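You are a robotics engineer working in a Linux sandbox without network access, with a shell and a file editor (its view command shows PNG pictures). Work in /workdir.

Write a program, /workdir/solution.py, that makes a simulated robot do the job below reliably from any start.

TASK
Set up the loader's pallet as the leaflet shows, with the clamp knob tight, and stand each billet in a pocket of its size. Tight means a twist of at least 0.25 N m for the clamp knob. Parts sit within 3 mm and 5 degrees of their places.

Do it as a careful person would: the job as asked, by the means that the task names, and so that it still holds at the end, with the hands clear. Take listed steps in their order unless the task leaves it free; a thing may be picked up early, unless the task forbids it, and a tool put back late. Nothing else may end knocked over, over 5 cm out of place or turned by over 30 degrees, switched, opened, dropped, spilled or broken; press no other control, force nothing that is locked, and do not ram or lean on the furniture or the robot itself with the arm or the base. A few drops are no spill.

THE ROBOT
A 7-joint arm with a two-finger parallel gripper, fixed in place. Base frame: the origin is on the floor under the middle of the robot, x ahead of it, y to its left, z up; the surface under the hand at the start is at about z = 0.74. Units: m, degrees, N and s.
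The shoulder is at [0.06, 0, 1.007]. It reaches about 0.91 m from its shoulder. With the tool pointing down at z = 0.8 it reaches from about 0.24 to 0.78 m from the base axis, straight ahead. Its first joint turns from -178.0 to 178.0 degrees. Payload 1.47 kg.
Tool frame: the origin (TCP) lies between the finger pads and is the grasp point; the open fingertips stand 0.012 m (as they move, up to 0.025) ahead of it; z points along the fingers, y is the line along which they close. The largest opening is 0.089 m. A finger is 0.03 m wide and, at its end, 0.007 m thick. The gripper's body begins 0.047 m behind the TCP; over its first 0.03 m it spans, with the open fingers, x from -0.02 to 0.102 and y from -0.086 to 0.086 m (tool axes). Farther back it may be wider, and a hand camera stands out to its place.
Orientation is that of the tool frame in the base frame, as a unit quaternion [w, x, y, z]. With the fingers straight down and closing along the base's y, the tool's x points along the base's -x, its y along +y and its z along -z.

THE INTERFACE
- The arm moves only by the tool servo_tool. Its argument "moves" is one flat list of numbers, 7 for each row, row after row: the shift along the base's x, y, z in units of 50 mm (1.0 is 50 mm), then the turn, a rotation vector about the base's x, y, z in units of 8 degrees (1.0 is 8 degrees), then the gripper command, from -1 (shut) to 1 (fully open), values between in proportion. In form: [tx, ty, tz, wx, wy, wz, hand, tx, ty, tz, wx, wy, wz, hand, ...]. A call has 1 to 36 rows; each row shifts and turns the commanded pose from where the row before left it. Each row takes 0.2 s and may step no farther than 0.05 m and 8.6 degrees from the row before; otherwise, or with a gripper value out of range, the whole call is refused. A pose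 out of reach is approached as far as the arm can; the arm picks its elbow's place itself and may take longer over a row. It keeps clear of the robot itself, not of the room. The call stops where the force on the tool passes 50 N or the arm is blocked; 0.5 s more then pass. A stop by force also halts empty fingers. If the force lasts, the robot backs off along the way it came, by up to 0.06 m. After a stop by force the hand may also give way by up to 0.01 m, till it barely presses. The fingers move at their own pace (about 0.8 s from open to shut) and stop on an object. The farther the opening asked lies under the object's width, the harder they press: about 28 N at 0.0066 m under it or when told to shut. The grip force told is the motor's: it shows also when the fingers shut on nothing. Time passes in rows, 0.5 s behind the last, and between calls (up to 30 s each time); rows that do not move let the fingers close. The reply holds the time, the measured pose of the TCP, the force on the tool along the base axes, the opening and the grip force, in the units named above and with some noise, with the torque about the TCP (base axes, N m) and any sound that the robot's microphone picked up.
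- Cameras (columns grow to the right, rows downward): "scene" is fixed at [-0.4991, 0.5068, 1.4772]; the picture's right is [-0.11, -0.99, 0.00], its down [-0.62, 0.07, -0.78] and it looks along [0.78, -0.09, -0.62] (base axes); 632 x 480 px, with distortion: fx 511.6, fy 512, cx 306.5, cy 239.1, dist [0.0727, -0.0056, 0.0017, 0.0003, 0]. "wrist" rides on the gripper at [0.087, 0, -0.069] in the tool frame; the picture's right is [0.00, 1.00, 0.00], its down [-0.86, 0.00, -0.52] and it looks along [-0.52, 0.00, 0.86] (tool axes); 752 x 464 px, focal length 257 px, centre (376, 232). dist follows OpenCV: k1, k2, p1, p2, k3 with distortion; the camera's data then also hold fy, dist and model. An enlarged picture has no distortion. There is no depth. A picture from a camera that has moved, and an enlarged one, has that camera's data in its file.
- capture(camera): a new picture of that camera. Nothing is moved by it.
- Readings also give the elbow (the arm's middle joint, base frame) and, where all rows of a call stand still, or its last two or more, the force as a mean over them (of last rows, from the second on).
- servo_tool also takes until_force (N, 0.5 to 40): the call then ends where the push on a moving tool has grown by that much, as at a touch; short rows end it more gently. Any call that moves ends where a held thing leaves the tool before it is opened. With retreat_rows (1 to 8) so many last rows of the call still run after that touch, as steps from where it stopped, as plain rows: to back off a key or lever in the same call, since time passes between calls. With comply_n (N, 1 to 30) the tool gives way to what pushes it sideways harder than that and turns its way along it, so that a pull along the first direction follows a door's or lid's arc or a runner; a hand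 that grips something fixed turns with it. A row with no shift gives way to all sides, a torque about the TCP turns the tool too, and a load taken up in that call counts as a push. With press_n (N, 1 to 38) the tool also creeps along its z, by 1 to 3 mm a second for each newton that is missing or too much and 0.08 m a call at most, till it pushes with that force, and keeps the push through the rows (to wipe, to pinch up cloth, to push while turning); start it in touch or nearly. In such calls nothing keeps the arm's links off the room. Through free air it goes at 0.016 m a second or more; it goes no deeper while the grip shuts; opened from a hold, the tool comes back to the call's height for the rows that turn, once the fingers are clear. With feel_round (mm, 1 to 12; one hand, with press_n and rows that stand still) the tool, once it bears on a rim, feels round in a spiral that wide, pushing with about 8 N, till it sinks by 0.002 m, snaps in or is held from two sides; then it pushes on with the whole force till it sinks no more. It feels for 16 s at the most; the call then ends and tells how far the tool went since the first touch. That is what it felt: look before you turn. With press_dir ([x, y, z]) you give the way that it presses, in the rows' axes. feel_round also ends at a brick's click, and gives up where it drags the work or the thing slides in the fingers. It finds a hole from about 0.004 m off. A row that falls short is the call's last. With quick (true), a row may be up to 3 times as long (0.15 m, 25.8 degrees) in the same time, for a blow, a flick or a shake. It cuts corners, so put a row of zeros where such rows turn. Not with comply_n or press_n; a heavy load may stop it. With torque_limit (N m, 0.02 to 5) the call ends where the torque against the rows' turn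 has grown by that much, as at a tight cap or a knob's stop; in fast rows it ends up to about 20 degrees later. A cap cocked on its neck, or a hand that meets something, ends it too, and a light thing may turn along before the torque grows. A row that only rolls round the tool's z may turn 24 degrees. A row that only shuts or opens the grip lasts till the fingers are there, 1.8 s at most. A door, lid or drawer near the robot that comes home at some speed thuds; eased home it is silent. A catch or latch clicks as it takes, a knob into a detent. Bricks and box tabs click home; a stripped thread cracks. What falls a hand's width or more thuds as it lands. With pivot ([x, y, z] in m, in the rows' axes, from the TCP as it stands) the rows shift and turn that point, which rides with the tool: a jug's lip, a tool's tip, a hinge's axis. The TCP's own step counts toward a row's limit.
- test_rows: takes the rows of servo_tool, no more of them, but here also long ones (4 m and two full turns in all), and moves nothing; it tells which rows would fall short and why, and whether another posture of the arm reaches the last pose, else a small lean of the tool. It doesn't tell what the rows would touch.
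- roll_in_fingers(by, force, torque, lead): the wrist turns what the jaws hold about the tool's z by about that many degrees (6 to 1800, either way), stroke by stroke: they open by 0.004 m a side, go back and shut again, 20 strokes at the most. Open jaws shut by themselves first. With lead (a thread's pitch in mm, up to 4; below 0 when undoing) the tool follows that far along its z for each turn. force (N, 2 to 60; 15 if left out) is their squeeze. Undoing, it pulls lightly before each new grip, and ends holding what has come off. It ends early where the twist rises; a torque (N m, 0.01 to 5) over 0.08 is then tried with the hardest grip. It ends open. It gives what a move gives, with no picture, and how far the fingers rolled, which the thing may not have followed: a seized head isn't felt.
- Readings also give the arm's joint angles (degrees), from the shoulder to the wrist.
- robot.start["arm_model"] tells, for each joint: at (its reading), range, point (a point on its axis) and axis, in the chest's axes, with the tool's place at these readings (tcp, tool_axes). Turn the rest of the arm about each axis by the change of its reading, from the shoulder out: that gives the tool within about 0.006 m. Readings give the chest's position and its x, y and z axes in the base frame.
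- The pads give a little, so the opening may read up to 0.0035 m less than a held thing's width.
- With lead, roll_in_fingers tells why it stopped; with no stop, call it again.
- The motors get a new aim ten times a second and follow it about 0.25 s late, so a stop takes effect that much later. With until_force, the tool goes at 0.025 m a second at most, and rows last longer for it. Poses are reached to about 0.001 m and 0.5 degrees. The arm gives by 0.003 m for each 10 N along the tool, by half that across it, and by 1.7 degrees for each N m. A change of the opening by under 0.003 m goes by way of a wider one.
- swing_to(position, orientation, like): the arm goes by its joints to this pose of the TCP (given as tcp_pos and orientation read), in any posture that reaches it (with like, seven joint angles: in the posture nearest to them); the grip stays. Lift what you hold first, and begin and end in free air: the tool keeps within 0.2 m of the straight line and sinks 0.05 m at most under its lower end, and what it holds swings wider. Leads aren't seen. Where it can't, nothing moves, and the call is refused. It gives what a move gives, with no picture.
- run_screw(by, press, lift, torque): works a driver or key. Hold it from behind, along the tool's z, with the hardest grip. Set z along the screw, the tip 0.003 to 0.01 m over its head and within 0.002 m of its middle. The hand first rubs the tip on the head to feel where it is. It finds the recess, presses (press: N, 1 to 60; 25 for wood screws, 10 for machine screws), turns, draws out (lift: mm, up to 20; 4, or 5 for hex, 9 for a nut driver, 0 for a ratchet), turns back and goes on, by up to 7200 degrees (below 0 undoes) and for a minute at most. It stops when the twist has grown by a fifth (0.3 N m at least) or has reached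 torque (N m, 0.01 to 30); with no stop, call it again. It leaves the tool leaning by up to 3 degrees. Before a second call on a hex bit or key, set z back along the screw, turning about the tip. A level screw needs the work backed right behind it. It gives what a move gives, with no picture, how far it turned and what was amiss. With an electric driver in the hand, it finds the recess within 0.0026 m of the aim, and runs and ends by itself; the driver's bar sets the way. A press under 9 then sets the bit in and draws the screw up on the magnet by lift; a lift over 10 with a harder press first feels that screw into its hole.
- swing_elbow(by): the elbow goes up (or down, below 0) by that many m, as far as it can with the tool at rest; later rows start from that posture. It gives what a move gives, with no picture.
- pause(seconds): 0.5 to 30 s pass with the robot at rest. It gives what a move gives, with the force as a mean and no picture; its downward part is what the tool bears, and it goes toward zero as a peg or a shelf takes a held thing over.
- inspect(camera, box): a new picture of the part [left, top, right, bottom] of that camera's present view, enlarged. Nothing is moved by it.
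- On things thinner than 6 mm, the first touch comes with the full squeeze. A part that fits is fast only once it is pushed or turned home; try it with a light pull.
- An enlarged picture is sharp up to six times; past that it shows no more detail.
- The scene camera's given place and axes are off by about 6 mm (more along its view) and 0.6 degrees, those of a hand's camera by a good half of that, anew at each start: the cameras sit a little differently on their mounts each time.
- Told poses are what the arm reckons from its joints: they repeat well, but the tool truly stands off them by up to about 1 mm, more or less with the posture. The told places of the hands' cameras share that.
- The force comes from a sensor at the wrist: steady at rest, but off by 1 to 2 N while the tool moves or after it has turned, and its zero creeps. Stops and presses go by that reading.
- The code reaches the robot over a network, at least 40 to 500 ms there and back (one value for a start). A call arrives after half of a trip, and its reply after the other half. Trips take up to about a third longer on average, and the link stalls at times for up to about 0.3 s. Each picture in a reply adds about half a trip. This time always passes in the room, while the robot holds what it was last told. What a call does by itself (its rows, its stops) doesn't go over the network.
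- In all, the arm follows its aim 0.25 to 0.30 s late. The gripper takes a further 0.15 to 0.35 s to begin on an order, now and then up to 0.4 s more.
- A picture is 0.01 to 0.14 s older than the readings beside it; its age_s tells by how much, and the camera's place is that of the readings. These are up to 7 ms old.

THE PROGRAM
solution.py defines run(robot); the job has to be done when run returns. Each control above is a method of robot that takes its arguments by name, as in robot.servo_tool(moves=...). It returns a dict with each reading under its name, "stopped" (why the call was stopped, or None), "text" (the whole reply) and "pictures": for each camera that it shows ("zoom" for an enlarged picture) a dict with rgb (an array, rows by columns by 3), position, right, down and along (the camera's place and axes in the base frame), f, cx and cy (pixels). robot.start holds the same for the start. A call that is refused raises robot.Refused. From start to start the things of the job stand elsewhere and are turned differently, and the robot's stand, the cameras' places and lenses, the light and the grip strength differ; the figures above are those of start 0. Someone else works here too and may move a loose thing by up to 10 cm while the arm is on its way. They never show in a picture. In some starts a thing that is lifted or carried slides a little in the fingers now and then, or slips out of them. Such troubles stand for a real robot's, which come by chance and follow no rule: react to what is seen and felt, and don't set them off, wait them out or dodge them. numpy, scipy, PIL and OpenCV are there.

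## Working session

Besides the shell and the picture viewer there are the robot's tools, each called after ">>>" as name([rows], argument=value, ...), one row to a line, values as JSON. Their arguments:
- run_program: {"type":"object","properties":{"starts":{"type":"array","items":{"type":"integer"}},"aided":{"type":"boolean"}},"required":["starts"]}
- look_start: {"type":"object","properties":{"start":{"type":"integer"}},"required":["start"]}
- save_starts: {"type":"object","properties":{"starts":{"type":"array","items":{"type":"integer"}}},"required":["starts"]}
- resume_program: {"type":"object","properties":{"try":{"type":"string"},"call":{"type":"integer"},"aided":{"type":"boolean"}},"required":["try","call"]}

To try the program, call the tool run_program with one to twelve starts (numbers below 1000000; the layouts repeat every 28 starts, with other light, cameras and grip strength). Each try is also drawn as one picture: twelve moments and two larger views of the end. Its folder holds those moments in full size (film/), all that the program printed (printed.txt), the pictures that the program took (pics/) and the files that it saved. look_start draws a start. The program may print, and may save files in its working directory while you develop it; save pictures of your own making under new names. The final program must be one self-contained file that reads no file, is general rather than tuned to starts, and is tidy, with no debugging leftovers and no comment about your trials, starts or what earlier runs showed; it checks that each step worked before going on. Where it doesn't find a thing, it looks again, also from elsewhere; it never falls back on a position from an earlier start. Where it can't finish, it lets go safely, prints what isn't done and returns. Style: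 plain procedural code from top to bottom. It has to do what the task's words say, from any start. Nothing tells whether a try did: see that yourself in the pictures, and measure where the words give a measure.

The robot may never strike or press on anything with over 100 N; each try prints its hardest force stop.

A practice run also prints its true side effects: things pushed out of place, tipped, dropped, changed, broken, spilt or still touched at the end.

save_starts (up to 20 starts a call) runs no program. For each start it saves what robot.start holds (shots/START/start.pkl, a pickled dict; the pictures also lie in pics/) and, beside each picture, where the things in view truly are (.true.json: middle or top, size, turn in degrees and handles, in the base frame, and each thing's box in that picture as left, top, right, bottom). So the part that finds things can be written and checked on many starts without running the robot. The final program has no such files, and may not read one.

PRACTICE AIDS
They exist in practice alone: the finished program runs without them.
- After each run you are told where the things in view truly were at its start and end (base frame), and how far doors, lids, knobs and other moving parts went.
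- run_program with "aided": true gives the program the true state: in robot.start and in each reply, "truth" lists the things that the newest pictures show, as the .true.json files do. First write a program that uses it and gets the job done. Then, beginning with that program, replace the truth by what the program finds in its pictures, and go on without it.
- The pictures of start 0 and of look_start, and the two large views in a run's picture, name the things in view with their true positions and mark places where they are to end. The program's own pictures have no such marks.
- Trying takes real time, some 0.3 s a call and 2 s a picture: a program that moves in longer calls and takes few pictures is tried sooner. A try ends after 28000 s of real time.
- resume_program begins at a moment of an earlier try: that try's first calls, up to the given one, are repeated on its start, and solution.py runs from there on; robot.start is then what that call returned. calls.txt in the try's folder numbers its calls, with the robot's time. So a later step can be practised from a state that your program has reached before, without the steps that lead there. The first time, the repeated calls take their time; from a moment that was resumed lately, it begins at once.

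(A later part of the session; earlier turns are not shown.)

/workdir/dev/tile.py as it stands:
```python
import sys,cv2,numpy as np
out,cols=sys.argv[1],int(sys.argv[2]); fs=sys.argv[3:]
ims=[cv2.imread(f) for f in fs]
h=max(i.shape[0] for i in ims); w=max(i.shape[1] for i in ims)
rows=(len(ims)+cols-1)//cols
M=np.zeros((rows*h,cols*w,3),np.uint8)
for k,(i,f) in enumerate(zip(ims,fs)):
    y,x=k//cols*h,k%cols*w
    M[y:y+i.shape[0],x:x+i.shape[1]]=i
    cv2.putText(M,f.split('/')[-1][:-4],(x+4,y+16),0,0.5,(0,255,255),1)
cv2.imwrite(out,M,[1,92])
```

```bash
cd /workdir; cat dev/s7_handle.py dev/s5_survey.py
```

```text
# ---------------------------------------------------------------- picking up

def forget(part):
    S["parts"] = [other for other in S["parts"] if other is not part]


def look_at(part):
    if part["kind"] == "plate":
        return look()
    return look_closely(part["pose"][0], 0.03 + 2.6 * half_length(part["kind"]))


def still_there(part, doubt):
    """Measure a part afresh; False if it is not near where it was."""
    pose, match = fit_resting([look_at(part)], part, doubt)
    log("  seen", part["kind"], match, (pose[0] - part["pose"][0]) * 1000)  #D
    if match < np.clip(0.75 * part["match"], 0.38, 0.52):
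        return False
    part["pose"] = pose
    return True


def neighbours_gone(part):
    """The loose parts round a part that a picture should show in their places but does not."""
    near = [other for other in loose_parts() if other is not part
            and flat_distance(other["pose"][0], part["pose"][0]) < (0.3 if other["kind"] == "plate" else 0.16)]
    if not near:
        return []
    view, gone = look(), []
    for other in near:
        match, share = outline_match(view, other["kind"], other["pose"][0][None], other["pose"][1][None], 2 * MM)
        sight = np.linspace(other["pose"][0], view["camera"][0], 60)
        if share[0] > 0.7 and distance_to(obstacles(other), sight).min() > 8 * MM and match[0] < 0.25:
            gone.append(other)
        if share[0] > 0.7 and match[0] < 0.35: log("  neighbour", other["kind"], match[0], share[0], distance_to(obstacles(other), sight).min() * 1000)  #D
    return gone


def find_again(parts):
    """Look afresh for parts that are not as they were known: closely at the old place, then round it."""
    for part in parts:
        forget(part)
    set_grip(MAX_OPENING)
    examine(parts[-1]["pose"][0])
    search(parts[-1]["pose"][0])


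def holding(part):
    return -5 * MM < S["reading"]["opening"] - 2 * radius_of(part["kind"]) < 2.5 * MM


def settle(goal):
    """Take out what is left of the way to a goal."""
    for _ in range(2):
        position, rotation = tool()
        if np.linalg.norm(position - goal[0]) > 0.25 * MM or np.linalg.norm(turn_of(rotation @ goal[1].T)) > 0.15:
            move(goal, pace=0.3)


def hover_height(part, pose):
    """How far above its hold on a part the empty hand comes and goes."""
    return max(S["table"] + HOVER_HEIGHT - to_world(pose, part_points(part["kind"]))[:, 2].min(), 0.07) - 15 * MM


def carry_height(part, pose):
    """How far above a pose a part is carried: with no long way to fall, but clear of all that may be on the bench."""
    wanted = HOVER_HEIGHT if part["kind"] == "plate" or missing_kinds() else 0.065
    return max(S["table"] + wanted - to_world(pose, part_points(part["kind"]))[:, 2].min(), 0.042)


def reach_for(part, plans):
    """Put the open fingers round a part by one of the plans; False if things are not as they were known."""
    kind, planned = part["kind"], part["pose"]
    height = hover_height(part, planned)
    if abs(S["reading"]["joint angles"][4]) > 90:
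        go_home()
    for grasp, gap in plans:
        if reachable([above(grasp, height), grasp]):
            break
    else:
        return False
    S["grip"] = min(2 * radius_of(kind) + gap + 16 * MM, MAX_OPENING)
    if not travel(above(grasp, height)):
        return False
    gone = neighbours_gone(part)
    if not still_there(part, 2.5):
        gone.append(part)
    if gone:
        find_again(gone)
    if gone or np.linalg.norm(part["pose"][0] - planned[0]) > 4 * MM:
        return False

    S["grip"], measured = 2 * radius_of(kind) + gap, part["pose"]
    axis = 0 if kind == "plate" else 2
    correction = turn(shortest_turn(planned[1][:, axis], measured[1][:, axis]))
    grasp = measured[0] + correction @ (grasp[0] - planned[0]), correction @ grasp[1]
    move(above(grasp, 0.055))
    if not (move(grasp, pace=0.1, until_force=6) and still_there(part, 1.2)
            and np.linalg.norm(part["pose"][0] - measured[0]) < 2.5 * MM):
        move(above(tool(), height))
        find_again([part])
        return False
    settle(shifted(grasp, (part["pose"][0] - measured[0]) * (1, 1, 0)))
    return True


def pick_up(part, plans):
    """Take a part and lift it clear; False if it was not taken."""
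    if not reach_for(part, plans):
        return False
    set_grip(0)
    log("  shut", S["reading"]["opening"] * 1000, S["reading"]["finger_force"], np.array(S["reading"]["ft_force"]))  #D
    lifted = above(tool(), carry_height(part, part["pose"]))
    if not holding(part):
        lose(part)
        return False
    # Closing centres the part and lays its axis along the pads.
    position, rotation = compose(inverse(tool()), part["pose"])
    if rotation[2, 2] > 0.3 and part["kind"] != "knob":
        rotation = rotation @ UPSIDE_DOWN
    axis = rotation[:, 2]
    S["in_hand"] = position * (1, 0, 1), turn(shortest_turn(axis, unit(axis * (1, 0, 1)))) @ rotation
    S["held"] = part
    if move(above(tool(), 12 * MM), pace=0.15) or holding(part):
        move(lifted, pace=0.5)
    return True


# ---------------------------------------------------------------- setting down

def let_go(part, rise):
    """Open the fingers a little and go straight up."""
    set_grip(2 * radius_of(part["kind"]) + 8 * MM)
    send(rest_rows(2))
    S["held"] = None
    move(above(tool(), rise), pace=0.6)


def measure_in_hand(part):
    """See how the part sits in the fingers; False if it does not show there."""
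    kind = part["kind"]
    part["pose"] = expected = compose(tool(), S["in_hand"])
    views, flat = [look_at(part)], float(kind == "plate")
    pose, match = fit_part(views, kind, expected, (1, 0.4, 0.8, 0.5 * flat, 1.5, flat), tool()[1], not flat)
    if match < 0.6:
        slid, better = fit_part(views, kind, expected, (4, 0.5, 5, flat, 9, 6 * flat), tool()[1], not flat)
        if better > match + 0.05:
            pose, match = slid, better
    log("  in hand", match, (pose[0] - part["pose"][0]) @ tool()[1] * 1000, turn_of(pose[1] @ part["pose"][1].T) @ tool()[1])  #D
    # One picture tells distance poorly, so a small change of distance alone is not believed.
    ray = unit(pose[0] - views[0]["camera"][0])
    pose = shifted(pose, -ray * np.clip((pose[0] - expected[0]) @ ray, -MM, MM) * (1 - flat))
    if match > 0.35:
        S["in_hand"] = compose(inverse(tool()), pose)
    return match > 0.35


def aim(part, target):
    """The tool pose nearest to the present one that has the held part at the target."""
    position, rotation = S["in_hand"]
    now = tool()[1]
    if part["kind"] == "plate":
        now = target[1] @ rotation.T
    else:
        now = turn(shortest_turn(now @ rotation[:, 2], target[1][:, 2])) @ now
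    return target[0] - now @ position, now


def lower(part, goal, force):
    """Go straight down to a goal's height or till the part bears, and end with no push on it."""
    step, start = 1.2 * MM, tool()[0][2]
    count = max(int(np.ceil((start - goal[0][2]) / step)), 0)
    if send([[0, 0, -step / 0.05, 0, 0, 0, -1]] * count + rest_rows(1), until_force=force + WEIGHT[part["kind"]]):
        strain = tool()[0][2] - (start - count * step)
        if strain > 1.5 * MM:
            send([[0, 0, min(strain - MM, 0.02) / 0.05, 0, 0, 0, -1]] + rest_rows(1))


def feel_for_hole(width):
    """Let the held part feel round on a rim, in a spiral so many mm wide, until it sinks in."""
    if send(rest_rows(6), press_n=9, press_dir=[0, 0, -1], feel_round=width):
        # Where it ran its full time the push is still on; a stop by touch takes it off.
        send([[0, 0, -0.02, 0, 0, 0, -1]] * 4, until_force=1)


def line_up(part, target, height):
    """Bring the held part exactly over the target at a height; False if it is lost or something is in the way."""
    touch = 6 + WEIGHT[part["kind"]]
    if holding(part):
        move(above(aim(part, target), height + 5 * MM), pace=0.3, until_force=touch)
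    if not (holding(part) and measure_in_hand(part)):
        return False
    goal = above(aim(part, target), height)
    if not move(goal, pace=0.2, until_force=touch):
        return False
    settle(goal)
    return holding(part)


def seat(part, target, entries):
    """Lower the held part to the target, past the heights at which it has to enter something."""
    for attempt in range(3):
        for entry in entries[-1:] if attempt else entries:
            if not line_up(part, target, entry + 4 * MM):
                return False
        goal = aim(part, target)
        # Where the fingertips would touch down first, a post is let slide the last bit by itself.
        room = clearances([above(goal, k * MM) for k in range(5)], finger_points(part["kind"], 8 * MM), obstacles(part))
        short = np.count_nonzero(room < 1.2 * MM) * MM
        deepest = above(goal, short if short else -9 * MM)
        enough = THREAD_START + 3 * MM if part["kind"] == "knob" else short + 2.2 * MM
        log("  hanging", np.array(S["reading"]["ft_force"]), (tool()[0] - goal[0]) * 1000, "short", short * 1000)  #D
        # Gently at first, then harder if it has begun to enter, then by feel if it is still at the rim.
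        for way in ("gently", "harder", "by feel"):
            depth = entries[-1] - (tool()[0][2] - goal[0][2])
            if way == "gently" or way == "harder" and depth > 1.2 * MM:
                lower(part, deepest, 5 if way == "gently" else 12)
                log("  lowered", way, (tool()[0] - goal[0]) * 1000, np.array(S["reading"]["ft_force"]), np.array(S["reading"]["moment"]))  #D
            elif way == "by feel" and entries[-1] > 0 and depth < 4.5 * MM:
                feel_for_hole(4 if attempt or depth < 1.2 * MM else 2)
                log("  felt", (tool()[0] - goal[0]) * 1000)  #D
            if tool()[0][2] - goal[0][2] < enough or not holding(part):
                return holding(part)
    return False


def carry(part, target):
    """Carry the held part to above a target; False if there is no way or it is lost."""
    if not holding(part):
        return False
    height = carry_height(part, target)
    for goal in plan_setting(part, target)[:8]:
        if reachable([above(goal, height), goal]):
            if DROPS.get(part["kind"]): share = DROPS[part["kind"]].pop(0); mid = between(tool(), above(goal, height), [share])[0]; travel(above(mid, 0.03), pace=0.5); set_grip(0.07); set_grip(0); log("DROPPED"); return False  #D
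            return travel(above(goal, height), pace=0.5) and holding(part)
    return False


def lose(part):
    """Give up the hold on a part that is gone or out of control, and look for it."""
    place = tool()[0]
    log("LOST", part["kind"], S["reading"]["opening"] * 1000, place)  #D
    let_go(part, 0.06)
    forget(part)
    search(place)


def put_aside(part, spot):
    """Stand the held part on the bench; False if it was lost on the way."""
    if not (carry(part, spot) and seat(part, spot, [0])):
        if holding(part) and measure_in_hand(part):
            lower(part, shifted(tool(), (S["table"] + 0.02 - tool()[0][2]) * UP), 5)
        lose(part)
        return False
    let_go(part, hover_height(part, spot))
    part["pose"] = spot
    return True


# ---------------------------------------------------------------- checking and tightening

def seen_at(part, target, views):
    """Whether close views show the part upright at the target."""
    spread = (1, 1, 1, 0.7, 0.7, 0.5) if part["kind"] == "plate" else (1, 1, 1, 1.5, 1.5, 0)
    pose, match = fit_part(views, part["kind"], target, spread)
    log("  check", part["kind"], match, (pose[0] - target[0]) * 1000, angle_between(pose[1][:, 2], UP))  #D
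    return (match > 0.38 and np.linalg.norm(pose[0] - target[0]) < 2.8 * MM
            and angle_between(pose[1][:, 2], UP) < (1 if part["kind"] == "plate" else 4.5))


def surround_knob(knob, target):
    """Put the fingers squarely round the knob on the stud; its height above its seat, or None if it is not there."""
    view = look_closely(target[0] + 4 * MM * UP, 0.08)
    pose, match = fit_part([view], "knob", above(target, 4 * MM), (0.5, 0.5, 4, 0, 0, 0))
    log("  knob", match, (pose[0] - target[0]) * 1000)  #D
    if match < 0.45:
        return None
    height = pose[0][2] - target[0][2]
    S["in_hand"] = grip_pose("knob", 0, 0, GRIP["knob"][0] + 1)
    goal = aim(knob, above(target, height))
    if not arrived(goal, 2.5 * MM):
        log("  ! regrip", (tool()[0] - goal[0]) * 1000)  #D
        set_grip(2 * radius_of("knob") + 8 * MM)
        move(goal, pace=0.1, until_force=6)
    return height


def roll(angle, torque):
    """Turn the knob with the fingers; whether that ended on the twist asked for."""
    raise_elbow()
    reply = call("roll_in_fingers", by=angle, force=15, torque=torque, lead=np.copysign(THREAD_PITCH, angle))
    S["grip"] = reply["opening"]
    log("  rolled", reply.get("fingers rolled"), reply.get("strokes"), reply["joint angles"])  #D
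    return "torque" in (reply["stopped"] or "")


def screw_down(knob, target):
    """Run the knob down the stud and tighten it; False if it does not end tight on the plate."""
    heights, resists = [np.inf, np.inf], False
    for _ in range(9):
        height = surround_knob(knob, target)
        if height is None or resists or height > heights[-2] - MM:
            break
        heights.append(height)
        resists = roll(1080, 0.35)
    if height is None or height > 2 * MM:
        return False
    # A weak grip slides before the higher twists are reached; the lowest is still above what is asked.
    return any(roll(60, torque) for torque in (0.43, 0.36, 0.3))


def unscrew(knob, target):
    """Take a knob that did not run down properly off the stud again."""
    for _ in range(3):
        if surround_knob(knob, target) is not None:
            roll(-1080, 0.6)
    set_grip(0)
    S["held"] = knob
    if holding(knob) and move(above(tool(), 0.04), pace=0.1, until_force=8):
        put_aside(knob, standing_spot(knob))
    else:
        lose(knob)


# ---------------------------------------------------------------- getting to know the bench

STATIONS = [(-0.36, 0), (-0.14, -0.12), (0.14, -0.12), (0.38, -0.1), (0.38, 0.12), (0.14, 0.08)]


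def bench_frame():
    """The frame on the bench under the base, with y pointing away from the robot."""
    middle, rotation = S["base"]
    if rotation[:, 1] @ (middle - SHOULDER) < 0:
        rotation = rotation @ turn_z(180)
    return middle - BASE_SIZE[2] * UP, rotation


def rough_views():
    """Pictures to find the base in: the first ones, enlarged ones, then a sweep of the hand."""
    yield make_view(S["first"]["scene"])
    height, width = S["first"]["scene"]["rgb"].shape[:2]
    for x, y in ((1, 1), (0, 1), (2, 1), (1, 0), (1, 2)):
        box = [x * width // 4, y * height // 4, (x + 2) * width // 4, (y + 2) * height // 4]
        yield make_view(call("inspect", camera="scene", box=box)["pictures"]["zoom"])
    for direction in (30, 60, 0, 90, -30, -60):
        if swing(tool_pose(SHOULDER + turn_z(direction) @ (0.45, 0, 0.12), 0, 31)):
            yield look()


def calibrate(views):
    """Fit the camera's mount and the base's pose to the rings; the misfit that is left."""
    prior = np.array([5 * MM] * 3 + [0.6] * 3)
    for doubt in (14 * MM, 3 * MM):
        sightings = []
        for view in views:
            for bush in BUSHES:
                ring = find_ring(view, to_world(S["base"], bush), doubt)
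                if ring is not None:
                    sightings.append((view["told"], unit(to_local(view["camera"], ring)), bush))
        if len(sightings) < 9:
            return np.inf

        def misfit(x):
            mount, base = (x[:3], turn(x[3:6])), (x[6:9], turn_z(x[9]))
            errors = [np.cross(to_local(compose(told, mount), to_world(base, bush)), ray)
                      for told, ray, bush in sightings]
            return np.r_[np.ravel(errors) / (0.2 * MM), x[:6] / prior]

        first = np.r_[S["mount"][0], turn_of(S["mount"][1]), S["base"][0], heading(S["base"][1][:, 0])]
        result = least_squares(misfit, first, loss="soft_l1", x_scale=np.r_[prior, prior[:4]])
        S["mount"] = result.x[:3], turn(result.x[3:6])
        S["base"] = result.x[6:9], turn_z(result.x[9])
        S["table"] = S["base"][0][2] - BASE_SIZE[2]
        for view in views:
            mount_view(view)
    return np.percentile(np.abs(result.fun[:-6]), 80) * 0.2 * MM


def circle_base(rolls):
    """Pictures of the base from several sides."""
    return [look() for roll in rolls if travel(viewpoint(S["base"][0], 0.29, roll, 0))]


def sweep_bench(stations):
    """Pictures straight down over the stations, which are given in the bench's frame."""
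    views = []
    for x, y in stations:
        offset = (to_world(S["bench"], (x, y, 0)) - SHOULDER) * (1, 1, 0)
        target = SHOULDER + unit(offset) * np.clip(np.linalg.norm(offset), 0.36, 0.72)
        target[2] = S["table"]
        if travel(viewpoint(target, 0.33, 0, 26)):
            views.append(look())
    return views


def close_finds(views, kind, spot):
    """What close views show of a kind of part round a spot: standing, lying, in a seat or leaning."""
    spots = plane_grid(spot, 0.036, 3 * MM).reshape(-1, 3)
    found = [part for lying in (False, True) for part in candidates(views, kind, lying, spots)
             if not any(overlap(part, other) for other in S["parts"])]
    found = sorted(found, key=lambda part: -part["match"])[:4]
    found += [{"kind": kind, "pose": above(seat_of(step), height * MM)} for step in open_steps()
              for height in (range(0, 10, 2) if kind == "knob" else [0])
              if STEPS[step][0] == kind and flat_distance(seat_of(step)[0], spot) < 0.04]
    for part in found:
        part["pose"], part["match"] = fit_resting(views, part, 2)
    found.sort(key=lambda part: -part["match"])
    resting = found[0]["match"] if found else 0
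    if resting < 0.62 and len(views) > 1:
        spots = plane_grid(spot, 0.036, 4 * MM).reshape(-1, 3)
        for part in found[:1] + [leaning_candidate(order, kind, spots) for order in (views, views[::-1])]:
            pose, match = fit_leaning(views, part)
            if match > max(resting + 0.1, 0.52) and rests(kind, pose):
                found.append({"kind": kind, "pose": pose, "match": match})
    return found


def examine(spot):
    """Look closely from two sides round a spot, and take in the missing parts that show there."""
    if not missing_kinds():
        return
    views = [look_closely(spot, 0.12) for roll in (-40, 40) if travel(viewpoint(spot, 0.2, roll, 0))]
    if not views:
        return
    pool = [part for kind in missing_kinds() for part in close_finds(views, kind, spot)]
    accept_parts(views, pool, 0.45)
    log("examine", to_local(S["bench"], spot) * 1000, [(p["kind"], round(p["match"], 2), round(float(p["pose"][1][2, 2]), 1)) for p in pool], missing_kinds())  #D


def locate_plate(views):
    """Add the plate to the known parts: flat on the bench, or else resting on something."""
    best = {"match": 0.4}
    for height, leaning in ((0, False), (0.01, True), (0.03, True), (0.05, True)):
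        plate = {"kind": "plate", "pose": find_plate(views, S["table"] + height)}
        if plate["pose"] is None:
            continue
        nearest = sorted(views, key=lambda view: flat_distance(view["camera"][0], plate["pose"][0]))[:4]
        plate["pose"], plate["match"] = fit_leaning(nearest, plate) if leaning else fit_resting(nearest, plate, 4)
        log("plate", height, plate["match"], to_local(S["bench"], plate["pose"][0]) * 1000, angle_between(plate["pose"][1][:, 2], UP))  #D
        if plate["match"] > best["match"] + 0.05 * leaning:
            best = plate
        if best["match"] > 0.62:
            break
    if "pose" in best:
        S["parts"].append(best)


def find_loose_parts(views, patience):
    """Add the missing parts that the views show, with close looks at so many doubtful spots."""
    if not views:
        return
    if not parts_of("plate"):
        locate_plate(views)
    if missing_kinds():
        find_standing_parts(views)
    if missing_kinds():
        for spot in suspect_spots(views, patience):
            examine(spot)
    log("parts", " ".join(f"{p['kind']}{p['match']:.2f}" for p in loose_parts()), "missing", missing_kinds())  #D


def search(near):
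    """Find parts that are not where they were: in a seat, round the last place, then all over."""
    set_grip(MAX_OPENING)
    for step in open_steps():
        if STEPS[step][0] in missing_kinds() and flat_distance(seat_of(step)[0], near) < 0.02:
            examine(seat_of(step)[0])
    u, v, _ = to_local(S["bench"], near)
    for stations, patience in (([(u - 0.05, v - 0.03), (u + 0.05, v - 0.03), (u, v + 0.05)], 3),
                               (STATIONS + [(0, 0), (0.5, 0), (-0.5, 0)], 10)):
        if missing_kinds() or not parts_of("plate"):
            find_loose_parts(sweep_bench(stations), patience)


def survey():
    """Find the base, calibrate the camera on it and find everything else; False without a base."""
    for view in rough_views():
        S["base"] = find_base(view)
        if S["base"] is None:
            continue
        S["leaflet"] = find_leaflet([make_view(S["first"]["scene"])])
        swing(home())
        travel(viewpoint(S["base"][0], 0.33, 0, 26))
        views = [look()]
        S["base"] = find_base(views[0])
        if S["base"] is None:
            continue
        S["bench"] = bench_frame()
        views += circle_base([75, 150, -75, -150]) + sweep_bench(STATIONS)
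        if calibrate(views) < MM:
            S["bench"] = bench_frame()
            S["leaflet"] = find_leaflet(views)
            S["warmth"] = bench_warmth(views)
            S["holder"] = find_holder(views)
            log("calibrated", S["mount"][0] * 1000, turn_of(S["mount"][1]), S["base"][0] * 1000, heading(S["base"][1][:, 0]))  #D
            find_loose_parts(views, 6)
            return True
    return False
```

View /workdir/runs/029_start69/pics/130_wrist.png

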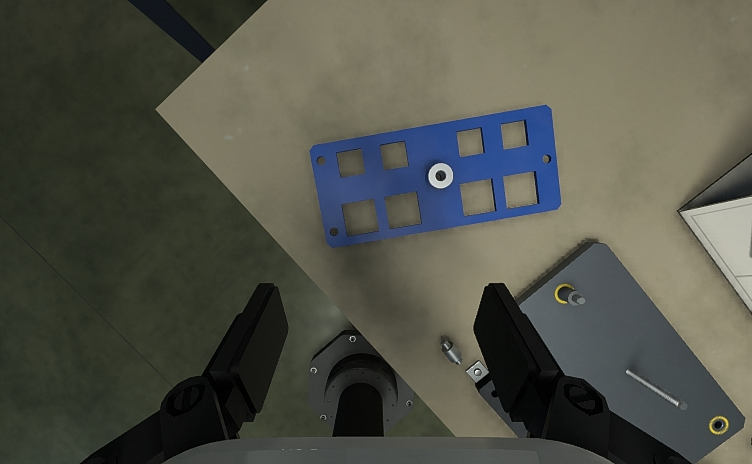

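```bash
cd /workdir; sed -n 1,200p runs/029_start69/log.txt | cut -c1-260 | head -120; cat dev/t10.py; cat dev/util.py
```

```text
[23 47] calibrated [-1.77 -1.97 -3.4 ] [-0.14 -0.07  0.  ] [351.34 561.36 758.21] -45.07
[23 47] plate 0 0.81 [-354.76  -26.11    0.  ] 0.00
[27 63] examine [-156. -144.   14.] [('post', 0.65, 0.0), ('post', 0.25, 0.0), ('post', 0.17, 1.0), ('post', 0.16, 0.0)] []
[27 63] parts plate0.81 brass0.85 brass0.82 brass0.82 steel0.77 brass0.77 steel0.76 steel0.74 steel0.74 post0.69 knob0.68 post0.60 post0.65 missing []
[27 63] STEP 0 post go 1 [73.7, 29.4, 11.3, 96.3, -7.0, 55.1, -34.4]
[27 63] plans post 8 2.71 [-6.02 -0.    0.  ] 14.00 [ 0.  0. 19.]
[31 68]   seen post 0.88 [0.37 0.53 0.  ]
[34 74]   seen post 0.81 [0.31 0.3  0.  ]
[37 80]   shut 17.80 24.70 [-0.1  0.4  0.5]
[42 87]   pallet 0.95 [0.35] [0.11 0.59] 0.00
[44 90]   in hand 0.75 [-0.04  0.51 -0.23] [-0.    0.46 -0.  ]
[47 95]   hanging [ 0.5 -0.3 -0.6] [-0.18  0.17 12.93] short 0.00
[48 98]   lowered gently [-0.08  0.07  6.33] [-0.4 -0.2 -0.4] [-0.05 -0.07  0.01]
[49 102]   lowered harder [ 0.02  0.27 -0.17] [ 0.3 -0.4  0.2] [ 0.    0.04 -0.01]
[53 106]   check post 0.76 [0.28 1.15 1.11] 0.76
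[53 106] STEP 1 post go 1 [71.6, 52.7, 4.0, 55.4, -3.0, 72.5, 0.0]
[53 106] plans post 8 2.10 [ 1.22 -0.    0.  ] 14.00 [ 0.  0. 19.]
[57 111]   seen post 0.89 [0.5 0.6 0. ]
[60 118]   seen post 0.83 [-0.03 -0.14  0.  ]
[63 123]   shut 17.80 24.30 [-0.3  0.3 -0.1]
[65 126] LOST post 0.00 [0.32 0.43 0.84]
[79 148] examine [  72. -316.   14.] [] ['post']
[83 161] examine [ 132. -240.   14.] [('post', 0.15, 0.0), ('post', 0.15, 0.0), ('post', 0.11, 0.0), ('post', 0.11, 0.0)] ['post']
[87 174] examine [  24. -140.   14.] [('post', 0.17, 0.0), ('post', 0.15, 0.0), ('post', 0.14, 1.0), ('post', 0.13, 1.0)] ['post']
[87 174] parts plate0.81 brass0.85 brass0.82 brass0.82 steel0.77 brass0.77 steel0.76 steel0.74 steel0.74 knob0.68 post0.65 missing ['post']
[109 221] examine [-296.   -0.   19.] [('post', 0.15, 0.0), ('post', 0.14, 0.0), ('post', 0.14, 0.0), ('post', 0.12, 0.0)] ['post']
[113 236] examine [ 144. -104.   14.] [('post', 0.69, 0.0), ('post', 0.22, 0.0), ('post', 0.16, 1.0), ('post', 0.15, 1.0)] []
[113 236] parts plate0.81 brass0.85 brass0.82 brass0.82 steel0.77 brass0.77 steel0.76 steel0.74 steel0.74 knob0.68 post0.65 post0.69 missing []
[113 236] STEP 2 post go 1 [53.4, 15.7, -1.8, 116.2, 0.5, 47.9, -39.3]
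[113 236] plans post 0
[113 236] ASIDE post [ 360. -150.   18.] [0. 0. 1.]
[113 236] plans post 0
[113 236] ASIDE post [ 360. -120.    9.] [ 0.87 -0.5   0.  ]
[113 236] plans knob 8 2.44 [ 2.75 -0.    0.  ] 14.00 [ 0.    0.   21.03]
[113 236] ASIDE knob [ 360. -150.   11.] [0. 0. 1.]
[117 244]   seen knob 0.91 [0.8  0.71 0.  ]
[120 251]   seen knob 0.87 [ 0.08 -0.02  0.  ]
[123 256]   shut 39.50 25.00 [-0.2  0.   0.1]
[129 267]   in hand 0.90 [ 0.8   0.38 -0.87] [0.03 0.11 0.22]
[132 272]   hanging [-0.1 -0.4 -0.8] [-0.29 -0.6   4.05] short 0.00
[133 274]   lowered gently [-0.09 -0.5   0.05] [0.2 0.5 0.6] [-0.08  0.04  0.  ]
[136 279] STEP 1 post go 2 [42.3, 11.0, -18.3, 123.2, 4.9, 46.3, -11.7]
[136 279] plans post 0
[136 279] ASIDE post [ 180. -150.   18.] [0. 0. 1.]
[136 279] plans post 0
[136 279] ASIDE post [ 180. -150.    9.] [-0.5  -0.87  0.  ]
[136 279] plans post 6 7.00 [48.87 34.2  39.17] 14.00 [-7.23  0.   23.42]
[136 279] ASIDE post [-210. -150.   18.] [0. 0. 1.]
[140 288]   seen post 0.76 [ 0.3  -0.05  0.  ]
[143 295]   seen post 0.69 [0.05 0.36 0.  ]
[146 300]   shut 17.50 24.30 [0.6 0.  0.1]
[152 311]   in hand 0.63 [-1.74  0.73  0.76] [-0.    2.38 -0.  ]
[155 316]   hanging [ 0.4  0.1 -0.4] [-0.59 -0.42  4.08] short 0.00
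[156 318]   lowered gently [-0.69  0.18  0.48] [-0.3  0.2  0.3] [-0.01 -0.04  0.  ]
[159 323] STEP 2 post go 2 [114.8, 50.0, -21.5, 69.7, -20.4, 80.3, -60.1]
[159 323] plans post 8 2.11 [ 3.49 -0.    0.  ] 14.00 [ 0.  0. 19.]
[161 325]   elbow [104.5, 48.4, -4.7, 68.9, -32.3, 83.8, -54.4]
[164 329]   seen post 0.81 [ 1.11 -1.31  0.  ]
[167 336]   seen post 0.85 [0.11 0.13 0.  ]
[170 341]   shut 17.80 24.60 [-0.3  0.   0.1]
[175 349]   pallet 0.97 [0.3] [0.27 0.01] 0.00
[177 353]   in hand 0.71 [-0.54  0.66  0.21] [ 0.    0.64 -0.  ]
[180 357]   hanging [ 0.6 -0.3 -0.6] [-0.61  0.52 13.68] short 0.00
[181 361]   lowered gently [-0.21 -0.08 -0.52] [-0.1 -0.9  0. ] [-0.07 -0.05  0.01]
[185 366]   check post 0.86 [-0.21  0.27 -0.01] 0.58
[185 366] STEP 1 post go 3 [67.4, 25.4, -19.3, 102.3, 9.7, 54.7, -1.2]
[185 366] plans post 0
[185 366] ASIDE post [ 180. -150.   18.] [0. 0. 1.]
[185 366] plans post 0
[185 366] ASIDE post [ 180. -150.    9.] [0.5  0.87 0.  ]
[187 374]   HOME [60.6, -21.0, 1.8, 128.1, 0.8, 52.7, -0.6]
[193 384]   pallet 0.81 [0.62 0.48 0.61] [-0.13 -0.41] -0.07
[198 394] examine [139.09  45.15  25.6 ] [('post', 0.16, 1.0), ('post', 0.15, 0.0), ('post', 0.14, 0.0), ('post', 0.14, 0.0), ('post', 0.13, 1.0)] ['post']
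[208 414] examine [184. -20.  14.] [('post', 0.14, 0.0), ('post', 0.11, 0.0), ('post', 0.11, 1.0), ('post', 0.1, 0.0)] ['post']
[212 428] examine [ 120. -152.   14.] [('post', 0.12, 1.0)] ['post']
[216 442] examine [208. 120.  14.] [('post', 0.14, 1.0), ('post', 0.12, 0.0), ('post', 0.12, 0.0), ('post', 0.1, 1.0)] ['post']
[216 442] parts plate0.81 brass0.85 brass0.82 brass0.82 steel0.77 brass0.77 steel0.76 steel0.74 steel0.74 knob0.68 missing ['post']
[238 488] examine [-292.   -4.   19.] [('post', 0.14, 0.0), ('post', 0.14, 0.0), ('post', 0.14, 0.0), ('post', 0.12, 0.0)] ['post']
[242 502] examine [ 164. -100.   14.] [('post', 0.7, 0.0), ('post', 0.23, 0.0), ('post', 0.16, 0.0), ('post', 0.14, 1.0)] []
[242 502] parts plate0.81 brass0.85 brass0.82 brass0.82 steel0.77 brass0.77 steel0.76 steel0.74 steel0.74 knob0.68 post0.70 missing []
[242 502] STEP 1 post go 7 [48.4, 16.2, 1.0, 115.5, -0.6, 48.0, -38.5]
[242 502] plans post 0
[242 502] ASIDE post [ 180. -150.   18.] [0. 0. 1.]
[242 502] plans post 0
[242 502] ASIDE post [ 180. -150.    9.] [0.5  0.87 0.  ]
[244 510]   HOME [58.8, -21.0, 3.2, 128.0, 1.8, 53.1, -1.4]
[250 520]   pallet 0.79 [0.6  0.63 0.59] [-0.04 -0.15] 0.00
[255 529] examine [139.16  45.02  25.6 ] [('post', 0.15, 0.0), ('post', 0.15, 1.0), ('post', 0.14, 0.0), ('post', 0.13, 1.0), ('post', 0.13, 0.0)] ['post']
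[265 549] examine [396.  84.  14.] [('post', 0.14, 1.0), ('post', 0.14, 1.0), ('post', 0.09, 1.0)] ['post']
[269 561] examine [148. -96.  14.] [('post', 0.69, 0.0), ('post', 0.23, 0.0), ('post', 0.16, 1.0), ('post', 0.13, 1.0)] []
[269 561] parts plate0.81 brass0.85 brass0.82 brass0.82 steel0.77 brass0.77 steel0.76 steel0.74 steel0.74 knob0.68 post0.69 missing []
[269 561] STEP 1 post go 11 [43.3, 17.7, 8.3, 113.6, -3.6, 49.1, -36.1]
[269 561] plans post 0
[269 561] ASIDE post [ 180. -150.   18.] [0. 0. 1.]
[269 561] plans post 0
[269 561] ASIDE post [ 180. -150.    9.] [0.5  0.87 0.  ]
from util import *
import sys,os,collections
os.chdir('/tmp')
def chain(f):
    S.update(pickle.load(open(f,'rb'))); S['reading']={'t':0}; S.setdefault('bench',bench_frame())
    for k in [p for p in loose_parts() if not upright(p)]:
        print(f,k['kind'],to_local(S['bench'],k['pose'][0])*1000,k['pose'][1][:,2])
        for n in range(4):
            t=time.time()
            for spot in better_places(k):
                t1=time.time(); plans=plan_grasps(k,spot)
                print('   ',to_local(S['bench'],spot[0])*1000,spot[1][:,2],len(plans),'%.1f %.1f'%(t1-t,time.time()-t1), (stance(plans[0][0]) if plans else '')); t=time.time()
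                if plans: k['pose']=spot; break
            if upright(k) or not plans: break
for f in sys.argv[1:]: chain(f)
import sol,pickle,json,glob,time,numpy as np,cv2
from sol import *
np.set_printoptions(precision=2,suppress=True,linewidth=200)
def load(f,opening=.089):
    c=json.load(open(f[:-4]+'.json')); c['rgb']=cv2.imread(f)[:,:,::-1].copy()
    v=make_view(c,opening if (c['position'][2]<1.3) else None); v['name']=f; return v
def img(v): return np.clip(np.exp(v['log'])-14,0,255).astype(np.uint8)[:,:,::-1].copy()
def draw(im,v,kind,pose,col=(0,0,255),scale=1):
    e=to_local(pose,v['camera'][0])[None]
    if kind in ROUND: p,t,w=round_outline(kind,e); p=p[0][w[0]>0]
    else: p,t,l,wl=FLAT[kind]; p=p[np.any([e@n.T>(p*n).sum(-1) for n in wl],axis=0)[0]]
    for u in project(v,to_world(pose,p)): cv2.circle(im,tuple(int(round(x*16)) for x in (u+.5)*scale-.5),14,col,-1,cv2.LINE_AA,4)
def tiles(ims,cols,out='view/a.jpg'):
    h=max(i.shape[0] for i in ims); w=max(i.shape[1] for i in ims); M=np.zeros(((len(ims)+cols-1)//cols*h,cols*w,3),np.uint8)
    for k,i in enumerate(ims): M[k//cols*h:k//cols*h+i.shape[0],k%cols*w:k%cols*w+i.shape[1]]=i
    cv2.imwrite(out,M,[1,92])
KIND={'support post':'post','steel billet':'steel','brass billet':'brass','clamp knob':'knob','grid plate':'plate'}
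```

```bash
cd /workdir; python dev/tile.py view/a.jpg 2 runs/029_start69/pics/133_zoom.png runs/029_start69/pics/135_zoom.png runs/029_start69/pics/138_zoom.png runs/029_start69/pics/140_zoom.png
```

```text
(no output)
```

View /workdir/view/a.jpg

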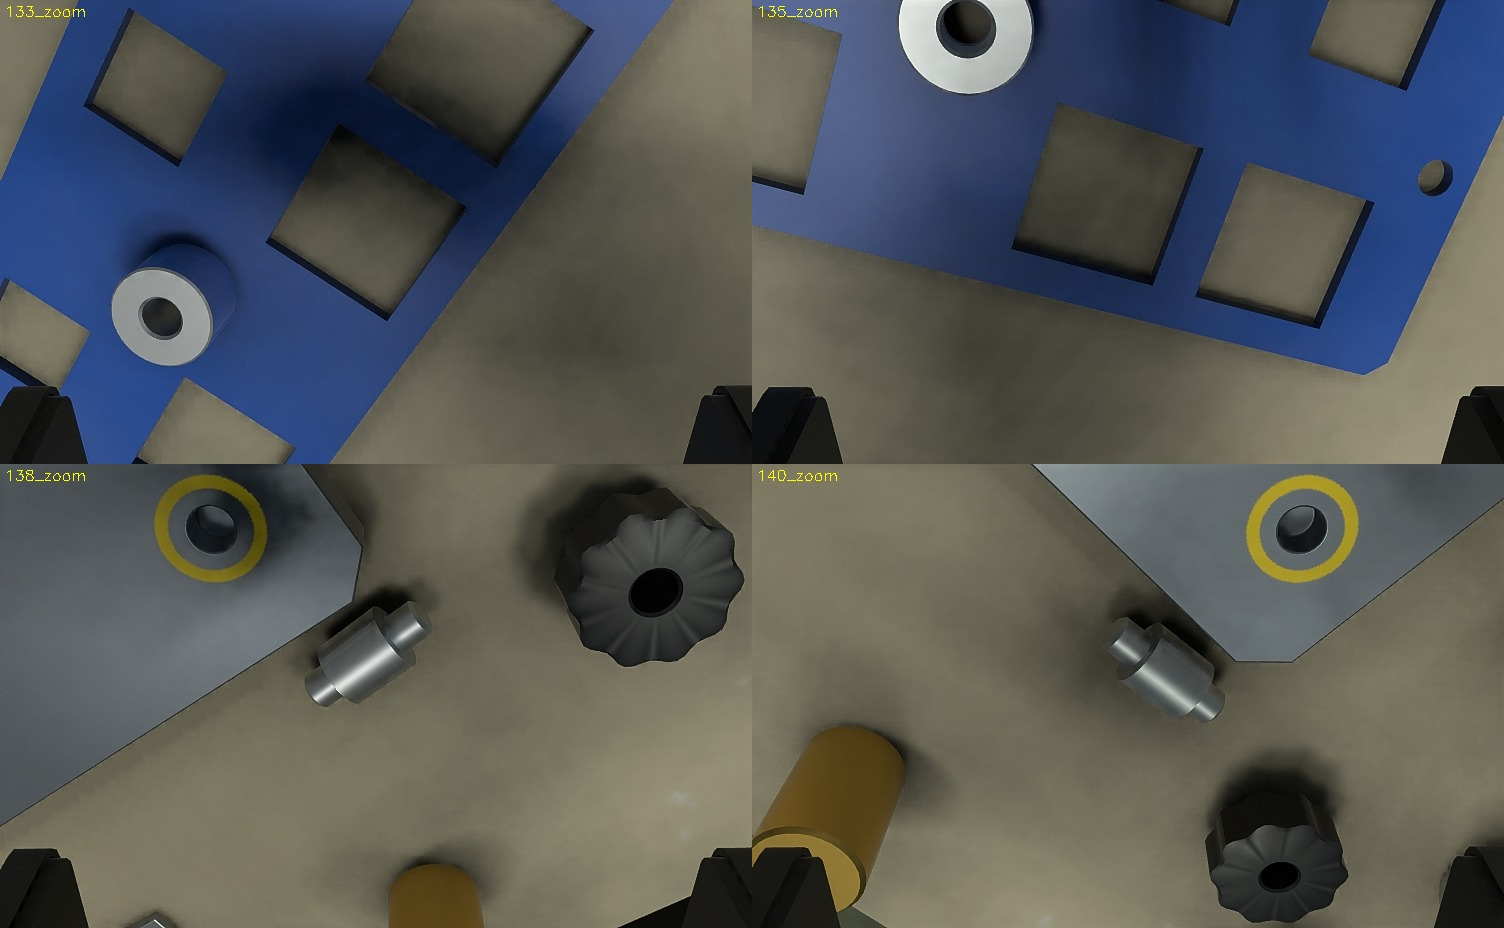

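```bash
cd /workdir; cat dev/s3_parts.py; cat dev/ed.py; grep -n "radius_of\|finger_points" dev/s[1-9]*.py
```

```text
# ---------------------------------------------------------------- finding the small parts

def support_height(points, radius=1.0):
    """The height of the surface on which something of that radius stands at each point."""
    heights = np.full(points.shape[:-1], S["table"])
    slabs = [(S["base"], BASE_SIZE, 0, {})]
    if S["holder"] is not None:
        slabs.append((S["holder"], HOLDER_SIZE, HOLDER_SIZE[2], {}))
    slabs += [(part["pose"], PLATE_SIZE, PLATE_SIZE[2], POCKETS) for part in parts_of("plate")]
    for pose, size, top, pockets in slabs:
        local = to_local(pose, points)[..., :2]
        over = (np.abs(local) < size[:2] / 2).all(axis=-1)
        for kind in pockets:
            play = POCKET_SIDE[kind] / 2 - radius
            for pocket in pockets[kind]:
                over &= (play < 0) | (np.abs(local - pocket[:2]).max(axis=-1) > play + 2.5 * MM)
        heights = np.where(over, np.maximum(heights, pose[0][2] + top), heights)
    return heights


def parts_of(kind):
    return [part for part in S["parts"] if part["kind"] == kind]


def loose_parts():
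    return [part for part in S["parts"] if "step" not in part]


def missing_kinds():
    return [kind for kind in COUNT if len(parts_of(kind)) < COUNT[kind]]


def unexplained_edges(view):
    """The density of edges in the view that no known thing accounts for; straight lines count little."""
    edge_field(view, 1)
    left = view["free"].copy()
    lines = [(S["base"], prism_edges([(rectangle(BASE_SIZE, bevel=9 * MM), -BASE_SIZE[2], 0)]))]
    if S["holder"] is not None:
        lines.append((S["holder"], FLAT["holder"]))
    lines += [(part["pose"], FLAT["plate"]) for part in parts_of("plate")]
    for pose, (points, tangents, lengths, _) in lines:
        ends = [project(view, to_world(pose, points + side * tangents * lengths[:, None])) for side in (-0.5, 0.5)]
        cv2.polylines(left, np.clip(np.stack(ends, axis=1), -2e4, 2e4).astype(np.int32), False, 0, 4)
    bodies = [to_world(S["base"], bush + box_corners((-0.014, -0.014, 0), (0.014, 0.014, 0))) for bush in BUSHES]
    bodies.append(to_world(S["base"], box_corners((-0.007, -0.007, 0), (0.007, 0.007, STUD_TOP + 3 * MM))))
    bodies += [to_world(part["pose"], 1.15 * part_points(part["kind"])) for part in S["parts"] if part["kind"] in ROUND]
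    if S["holder"] is not None:
        bodies += [to_world(S["holder"], box_corners((x, -0.012, 0), (x + 0.02, 0.012, 0.005))) for x in (-0.08, 0.06)]
    if S["leaflet"] is not None:
        corners = leaflet_points(np.array([-0.02, 1.02, -0.02, 1.02]), np.array([-0.02, -0.02, 1.02, 1.02]))
        bodies.append(to_world(S["leaflet"], corners))
    for body in bodies:
        paint(left, view, body, 0)
    edges = view["edges"] * left[..., None]
    spread = cv2.GaussianBlur(np.dstack([edges, np.linalg.norm(edges, axis=2)]), (0, 0), 9) * np.float32(2.5 * 9)
    return spread[..., 2] - 0.8 * np.linalg.norm(spread[..., :2], axis=2)


def cluttered_spots(views, full):
    """Spots on the bench with unexplained edges in most views, the most cluttered first."""
    spots = plane_grid(np.zeros(3), 0.7, 4 * MM).reshape(-1, 3)
    spots = to_world(S["bench"], spots[np.abs(spots[:, 1]) < 0.36])
    spots[:, 2] = support_height(spots) + 14 * MM
    busy, seen = np.zeros((2, len(spots)))
    for view in views:
        pixels = project(view, spots)
        free = sample(view["free"], pixels) * (np.linalg.norm(spots - view["camera"][0], axis=1) < 0.55)
        busy += free * np.minimum(sample(unexplained_edges(view), pixels) / full, 1)
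        seen += free
    busy /= seen + 0.6
    return spots[np.argsort(-busy)[:min((busy * full > 0.1).sum(), 12000)]]


def resting_turns(kind, lying):
    """The ways a part can stand or lie; only the knob's two ends differ."""
    if lying:
        return turn_z(np.arange(0, 360 if kind == "knob" else 180, 15)) @ turn([0, 90, 0])
    return np.array([np.eye(3), UPSIDE_DOWN] if kind == "knob" else [np.eye(3)])


def resting_poses(kind, lying, spots):
    """Every way in which a part rests at the spots; a knob's hub may reach down into a pocket."""
    rotations = resting_turns(kind, lying)
    positions = np.repeat(spots[:, None], len(rotations), axis=1)
    if lying:
        positions[..., 2] = support_height(positions) + radius_of(kind)
    else:
        right_way_up = rotations[:, 2, 2] > 0
        positions[..., 2] = np.max([support_height(positions, radius * MM) + np.where(right_way_up, -low, high) * MM
                                    for radius, low, high in ROUND[kind]["solids"]], axis=0)
    return positions.reshape(-1, 3), np.tile(rotations, (len(spots), 1, 1))


def nearby_match(views, kind, positions, rotations, tolerance, count):
    """The match of each pose in those few views that see it from nearest."""
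    remoteness = np.array([np.linalg.norm(positions - view["camera"][0], axis=1)
                           + 9 * (1 - sample(view["free"], project(view, positions))) for view in views])
    used = (remoteness.argsort(axis=0).argsort(axis=0) < count) & (remoteness < 0.6)
    total, shares = np.zeros((2, len(positions)))
    for view, wanted in zip(views, used):
        for chunk in np.array_split(np.flatnonzero(wanted), wanted.sum() // 1500 + 1):
            if len(chunk):
                match, share = outline_match(view, kind, positions[chunk], rotations[chunk], tolerance)
                total[chunk] += match * share
                shares[chunk] += share
    return total / np.maximum(shares, min(count, 1.5))


def candidates(views, kind, lying, spots):
    """The likeliest few poses of a part among the spots, each with its match."""
    positions, rotations = resting_poses(kind, lying, spots)
    match = nearby_match(views, kind, positions, rotations, 2 * MM, 1)
    keep = np.argsort(-match)[:1200]
    positions, rotations = positions[keep], rotations[keep]
    match = nearby_match(views, kind, positions, rotations, 1.6 * MM, 4)
    found = []
    while len(found) < COUNT[kind] + 4 and match.max(initial=0) > 0.2:
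        best = match.argmax()
        match[flat_distance(positions, positions[best]) < 14 * MM] = 0
        tries = np.array(list(itertools.product(range(-2, 3), range(-2, 3), (-6, 0, 6) if lying else (0,))))
        near = positions[best] + tries * (MM, MM, 0), turn_z(tries[:, 2]) @ rotations[best]
        fine = nearby_match(views, kind, *near, MM, 4)
        found.append({"kind": kind, "pose": (near[0][fine.argmax()], near[1][fine.argmax()]), "match": fine.max()})
    return found


def leaning_candidate(views, kind, spots):
    """The likeliest pose of a part that leans: sought in the first view, at the depth that suits them all."""
    turns = np.vstack([turn_z(np.arange(0, 360, 15)) @ turn([0, tilt, 0])
                       for tilt in range(18, 180 if kind == "knob" else 90, 18)])
    positions, rotations = np.repeat(spots, len(turns), axis=0), np.tile(turns, (len(spots), 1, 1))
    positions[:, 2] = support_height(positions) + half_length(kind)
    keep = np.argsort(-nearby_match(views[:1], kind, positions, rotations, 2 * MM, 1))[:400]
    depths = np.arange(-21, 22, 3) * MM
    positions = np.vstack([positions[keep] + depth * unit(positions[keep] - views[0]["camera"][0]) for depth in depths])
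    rotations = np.tile(rotations[keep], (len(depths), 1, 1))
    best = nearby_match(views, kind, positions, rotations, 2 * MM, 4).argmax()
    return {"kind": kind, "pose": (positions[best], rotations[best])}


def upright(part):
    return part["pose"][1][2, 2] > np.cos(np.radians(25))


def fit_part(views, kind, pose, spread, frame=np.eye(3), held=False):
    """Like fit, for close views. Unless seen from the side, the knob shows lobes, whose turn is found too."""
    if kind != "knob":
        return fit(views, kind, pose, spread, frame, held)
    if all(abs(unit(to_local(pose, view["camera"][0]))[2]) < 0.5 for view in views):
        return fit(views, kind, pose, spread, frame, held, finest=0.45 * MM)
    spread = np.hypot(spread, np.r_[0, 0, 0, 4 * (np.abs(pose[1][:, 2] @ frame) > 0.3)])
    return max((fit(views, "lobes", (pose[0], pose[1] @ turn_z(yaw)), spread, frame, held)
                for yaw in (0, 12, 24)), key=lambda result: result[1])


def fit_resting(views, part, doubt):
    """A part's pose and match, shifted and turned on what it rests on."""
    yaw_doubt = 0.7 if part["kind"] == "plate" else 2.5 * (abs(part["pose"][1][2, 2]) < 0.99)
    return fit_part(views, part["kind"], part["pose"], doubt * np.array([1, 1, 0, 0, 0, yaw_doubt]))


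def fit_leaning(views, part):
    """A part's pose and match with no assumption on what it rests on; it takes several views."""
    pose, spreads = part["pose"], [(5, 5, 5, 14, 14, 0), (1.5, 1.5, 1.5, 4, 4, 0)]
    if part["kind"] == "plate":
        spreads = [(8, 8, 10, 6, 4, 4), (2, 2, 2, 1, 1, 1)]
    for spread in spreads:
        pose, match = fit_part(views, part["kind"], pose, spread, pose[1])
    if pose[1][2, 2] < 0 and part["kind"] not in ("plate", "knob"):
        pose = pose[0], pose[1] @ UPSIDE_DOWN
    return pose, match


def looks_right(views, part):
    """Whether a part has its colour: only brass is much yellower than the bench."""
    points = to_world(part["pose"], 0.5 * part_points(part["kind"]))
    warmth = []
    for view in views:
        pixels = project(view, points)
        seen = sample(view["free"], pixels) > 0.9
        if seen.any():
            warmth += list(sample(view["log"], pixels[seen]) @ (1, 0, -1))
    return bool(warmth) and (np.median(warmth) > S["warmth"] + 0.25) == (part["kind"] == "brass")


def overlap(part, other):
    """Whether a part would be inside another; of the plate, with its pockets, only the hub counts."""
    inner = np.vstack([to_world(part["pose"], 0.8 * part_points(part["kind"])), part["pose"][0]])
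    solids = solids_of(other["kind"], other["pose"])
    return distance_to(solids[1:] if other["kind"] == "plate" else solids, inner).min() < 0


def rests(kind, pose):
    """Whether a part at that pose neither floats nor sinks into what is under it."""
    points = to_world(pose, part_points(kind))
    return abs((points[:, 2] - support_height(points, 0)).min()) < 4 * MM


def accept_parts(views, pool, least):
    """Take the best matches for the missing parts into the known ones; the base's fittings look like parts."""
    fittings = to_world(S["base"], np.vstack([BUSHES, np.zeros(3)]))
    for part in sorted(pool, key=lambda part: -part["match"]):
        needed = least + 0.1 if flat_distance(fittings, part["pose"][0]).min() < 10 * MM else least
        if (part["match"] > needed and part["kind"] in missing_kinds() and looks_right(views, part)
                and not any(overlap(part, other) for other in S["parts"])):
            S["parts"].append(part)


def find_standing_parts(views):
    spots = cluttered_spots(views, 0.2)
    if len(spots):
        accept_parts(views, [part for kind in missing_kinds() for part in candidates(views, kind, False, spots)], 0.48)


def suspect_spots(views, count):
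    """The places most worth a close look."""
    spots, suspects = cluttered_spots(views, 0.5), []
    while len(spots) and len(suspects) < count:
        suspects.append(spots[0])
        spots = spots[flat_distance(spots, spots[0]) > 35 * MM]
    return suspects


def find_holder(views):
    """The post holder, which is screwed to the bench in front of the base."""
    tries = plane_grid(np.array([0, -0.16, 0]), 0.2, 4 * MM).reshape(-1, 3)
    positions = to_world(S["bench"], tries[np.abs(tries[:, 1] + 0.16) < 0.06])
    match = nearby_match(views, "holder", positions, np.tile(S["base"][1], (len(positions), 1, 1)), 2 * MM, 2)
    pose, match = fit(views, "holder", (positions[match.argmax()], S["base"][1]), (2, 2, 0, 0, 0, 1))
    return pose if match > 0.35 else None


def bench_warmth(views):
    """How much redder than blue the bare bench shows."""
    around = to_world(S["bench"], prism_edges([(rectangle(BASE_SIZE + 0.06), None, 0)])[0])
    pixels = [project(view, around) for view in views]
    return np.median(np.hstack([sample(view["log"], at)[sample(view["free"], at) > 0.9] @ (1, 0, -1)
                                for view, at in zip(views, pixels)]))


def sub(p,a,b):
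    p='/workdir/dev/'+p; s=open(p).read(); assert s.count(a)==1,(p,a,s.count(a)); open(p,'w').write(s.replace(a,b))
def func(p,name,new):
    """replace top-level function"""
    import re
    p='/workdir/dev/'+p; s=open(p).read()
    m=re.search(r'^def '+name+r'\(.*?(?=^\S|\Z)',s,re.S|re.M) 
    start=m.start(); rest=s[start:].split('\n'); n=1
    while n<len(rest) and (not rest[n] or rest[n][0] in ' \t'): n+=1
    end=start+len('\n'.join(rest[:n]))+1
    open(p,'w').write(s[:start]+(new.strip('\n')+'\n\n\n' if new else '')+s[end:])
dev/s3_parts.py:86:        positions[..., 2] = support_height(positions) + radius_of(kind)
dev/s6_plan.py:13:    return (aside * MM, 0, tip_length(2 * radius_of(kind))) - along * MM * rotation[:, 2], rotation
dev/s6_plan.py:22:        poses = [shifted(grip_pose(kind, pitch, aside, 0), -min(radius_of(kind) - rise * MM, 0.02) * UP)
dev/s6_plan.py:36:        touching = (np.abs(x) < 14.5) & (np.abs(z + 18.5 - tip_length(2 * radius_of(kind)) / MM) < 18)
dev/s6_plan.py:46:def finger_points(kind, gap):
dev/s6_plan.py:48:    width = 2 * radius_of(kind)
dev/s6_plan.py:82:    gaps = [(14 * MM, 0, finger_points(kind, 14 * MM)), (8 * MM, 2, finger_points(kind, 8 * MM))]
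dev/s6_plan.py:106:                                 finger_points(kind, 8 * MM), obstacles(part))
dev/s6_plan.py:118:    rise = half_length(kind) if abs(rotations[0][2, 2]) > 0.5 else radius_of(kind)
dev/s6_plan.py:120:    outline, points = part_points(kind), finger_points(kind, 14 * MM)
dev/s7_handle.py:49:    return -5 * MM < S["reading"]["opening"] - 2 * radius_of(part["kind"]) < 2.5 * MM
dev/s7_handle.py:82:    S["grip"] = min(2 * radius_of(kind) + gap + 16 * MM, MAX_OPENING)
dev/s7_handle.py:93:    S["grip"], measured = 2 * radius_of(kind) + gap, part["pose"]
dev/s7_handle.py:133:    set_grip(2 * radius_of(part["kind"]) + 8 * MM)
dev/s7_handle.py:208:        room = clearances([above(goal, k * MM) for k in range(5)], finger_points(part["kind"], 8 * MM), obstacles(part))
dev/s7_handle.py:283:        set_grip(2 * radius_of("knob") + 8 * MM)
```

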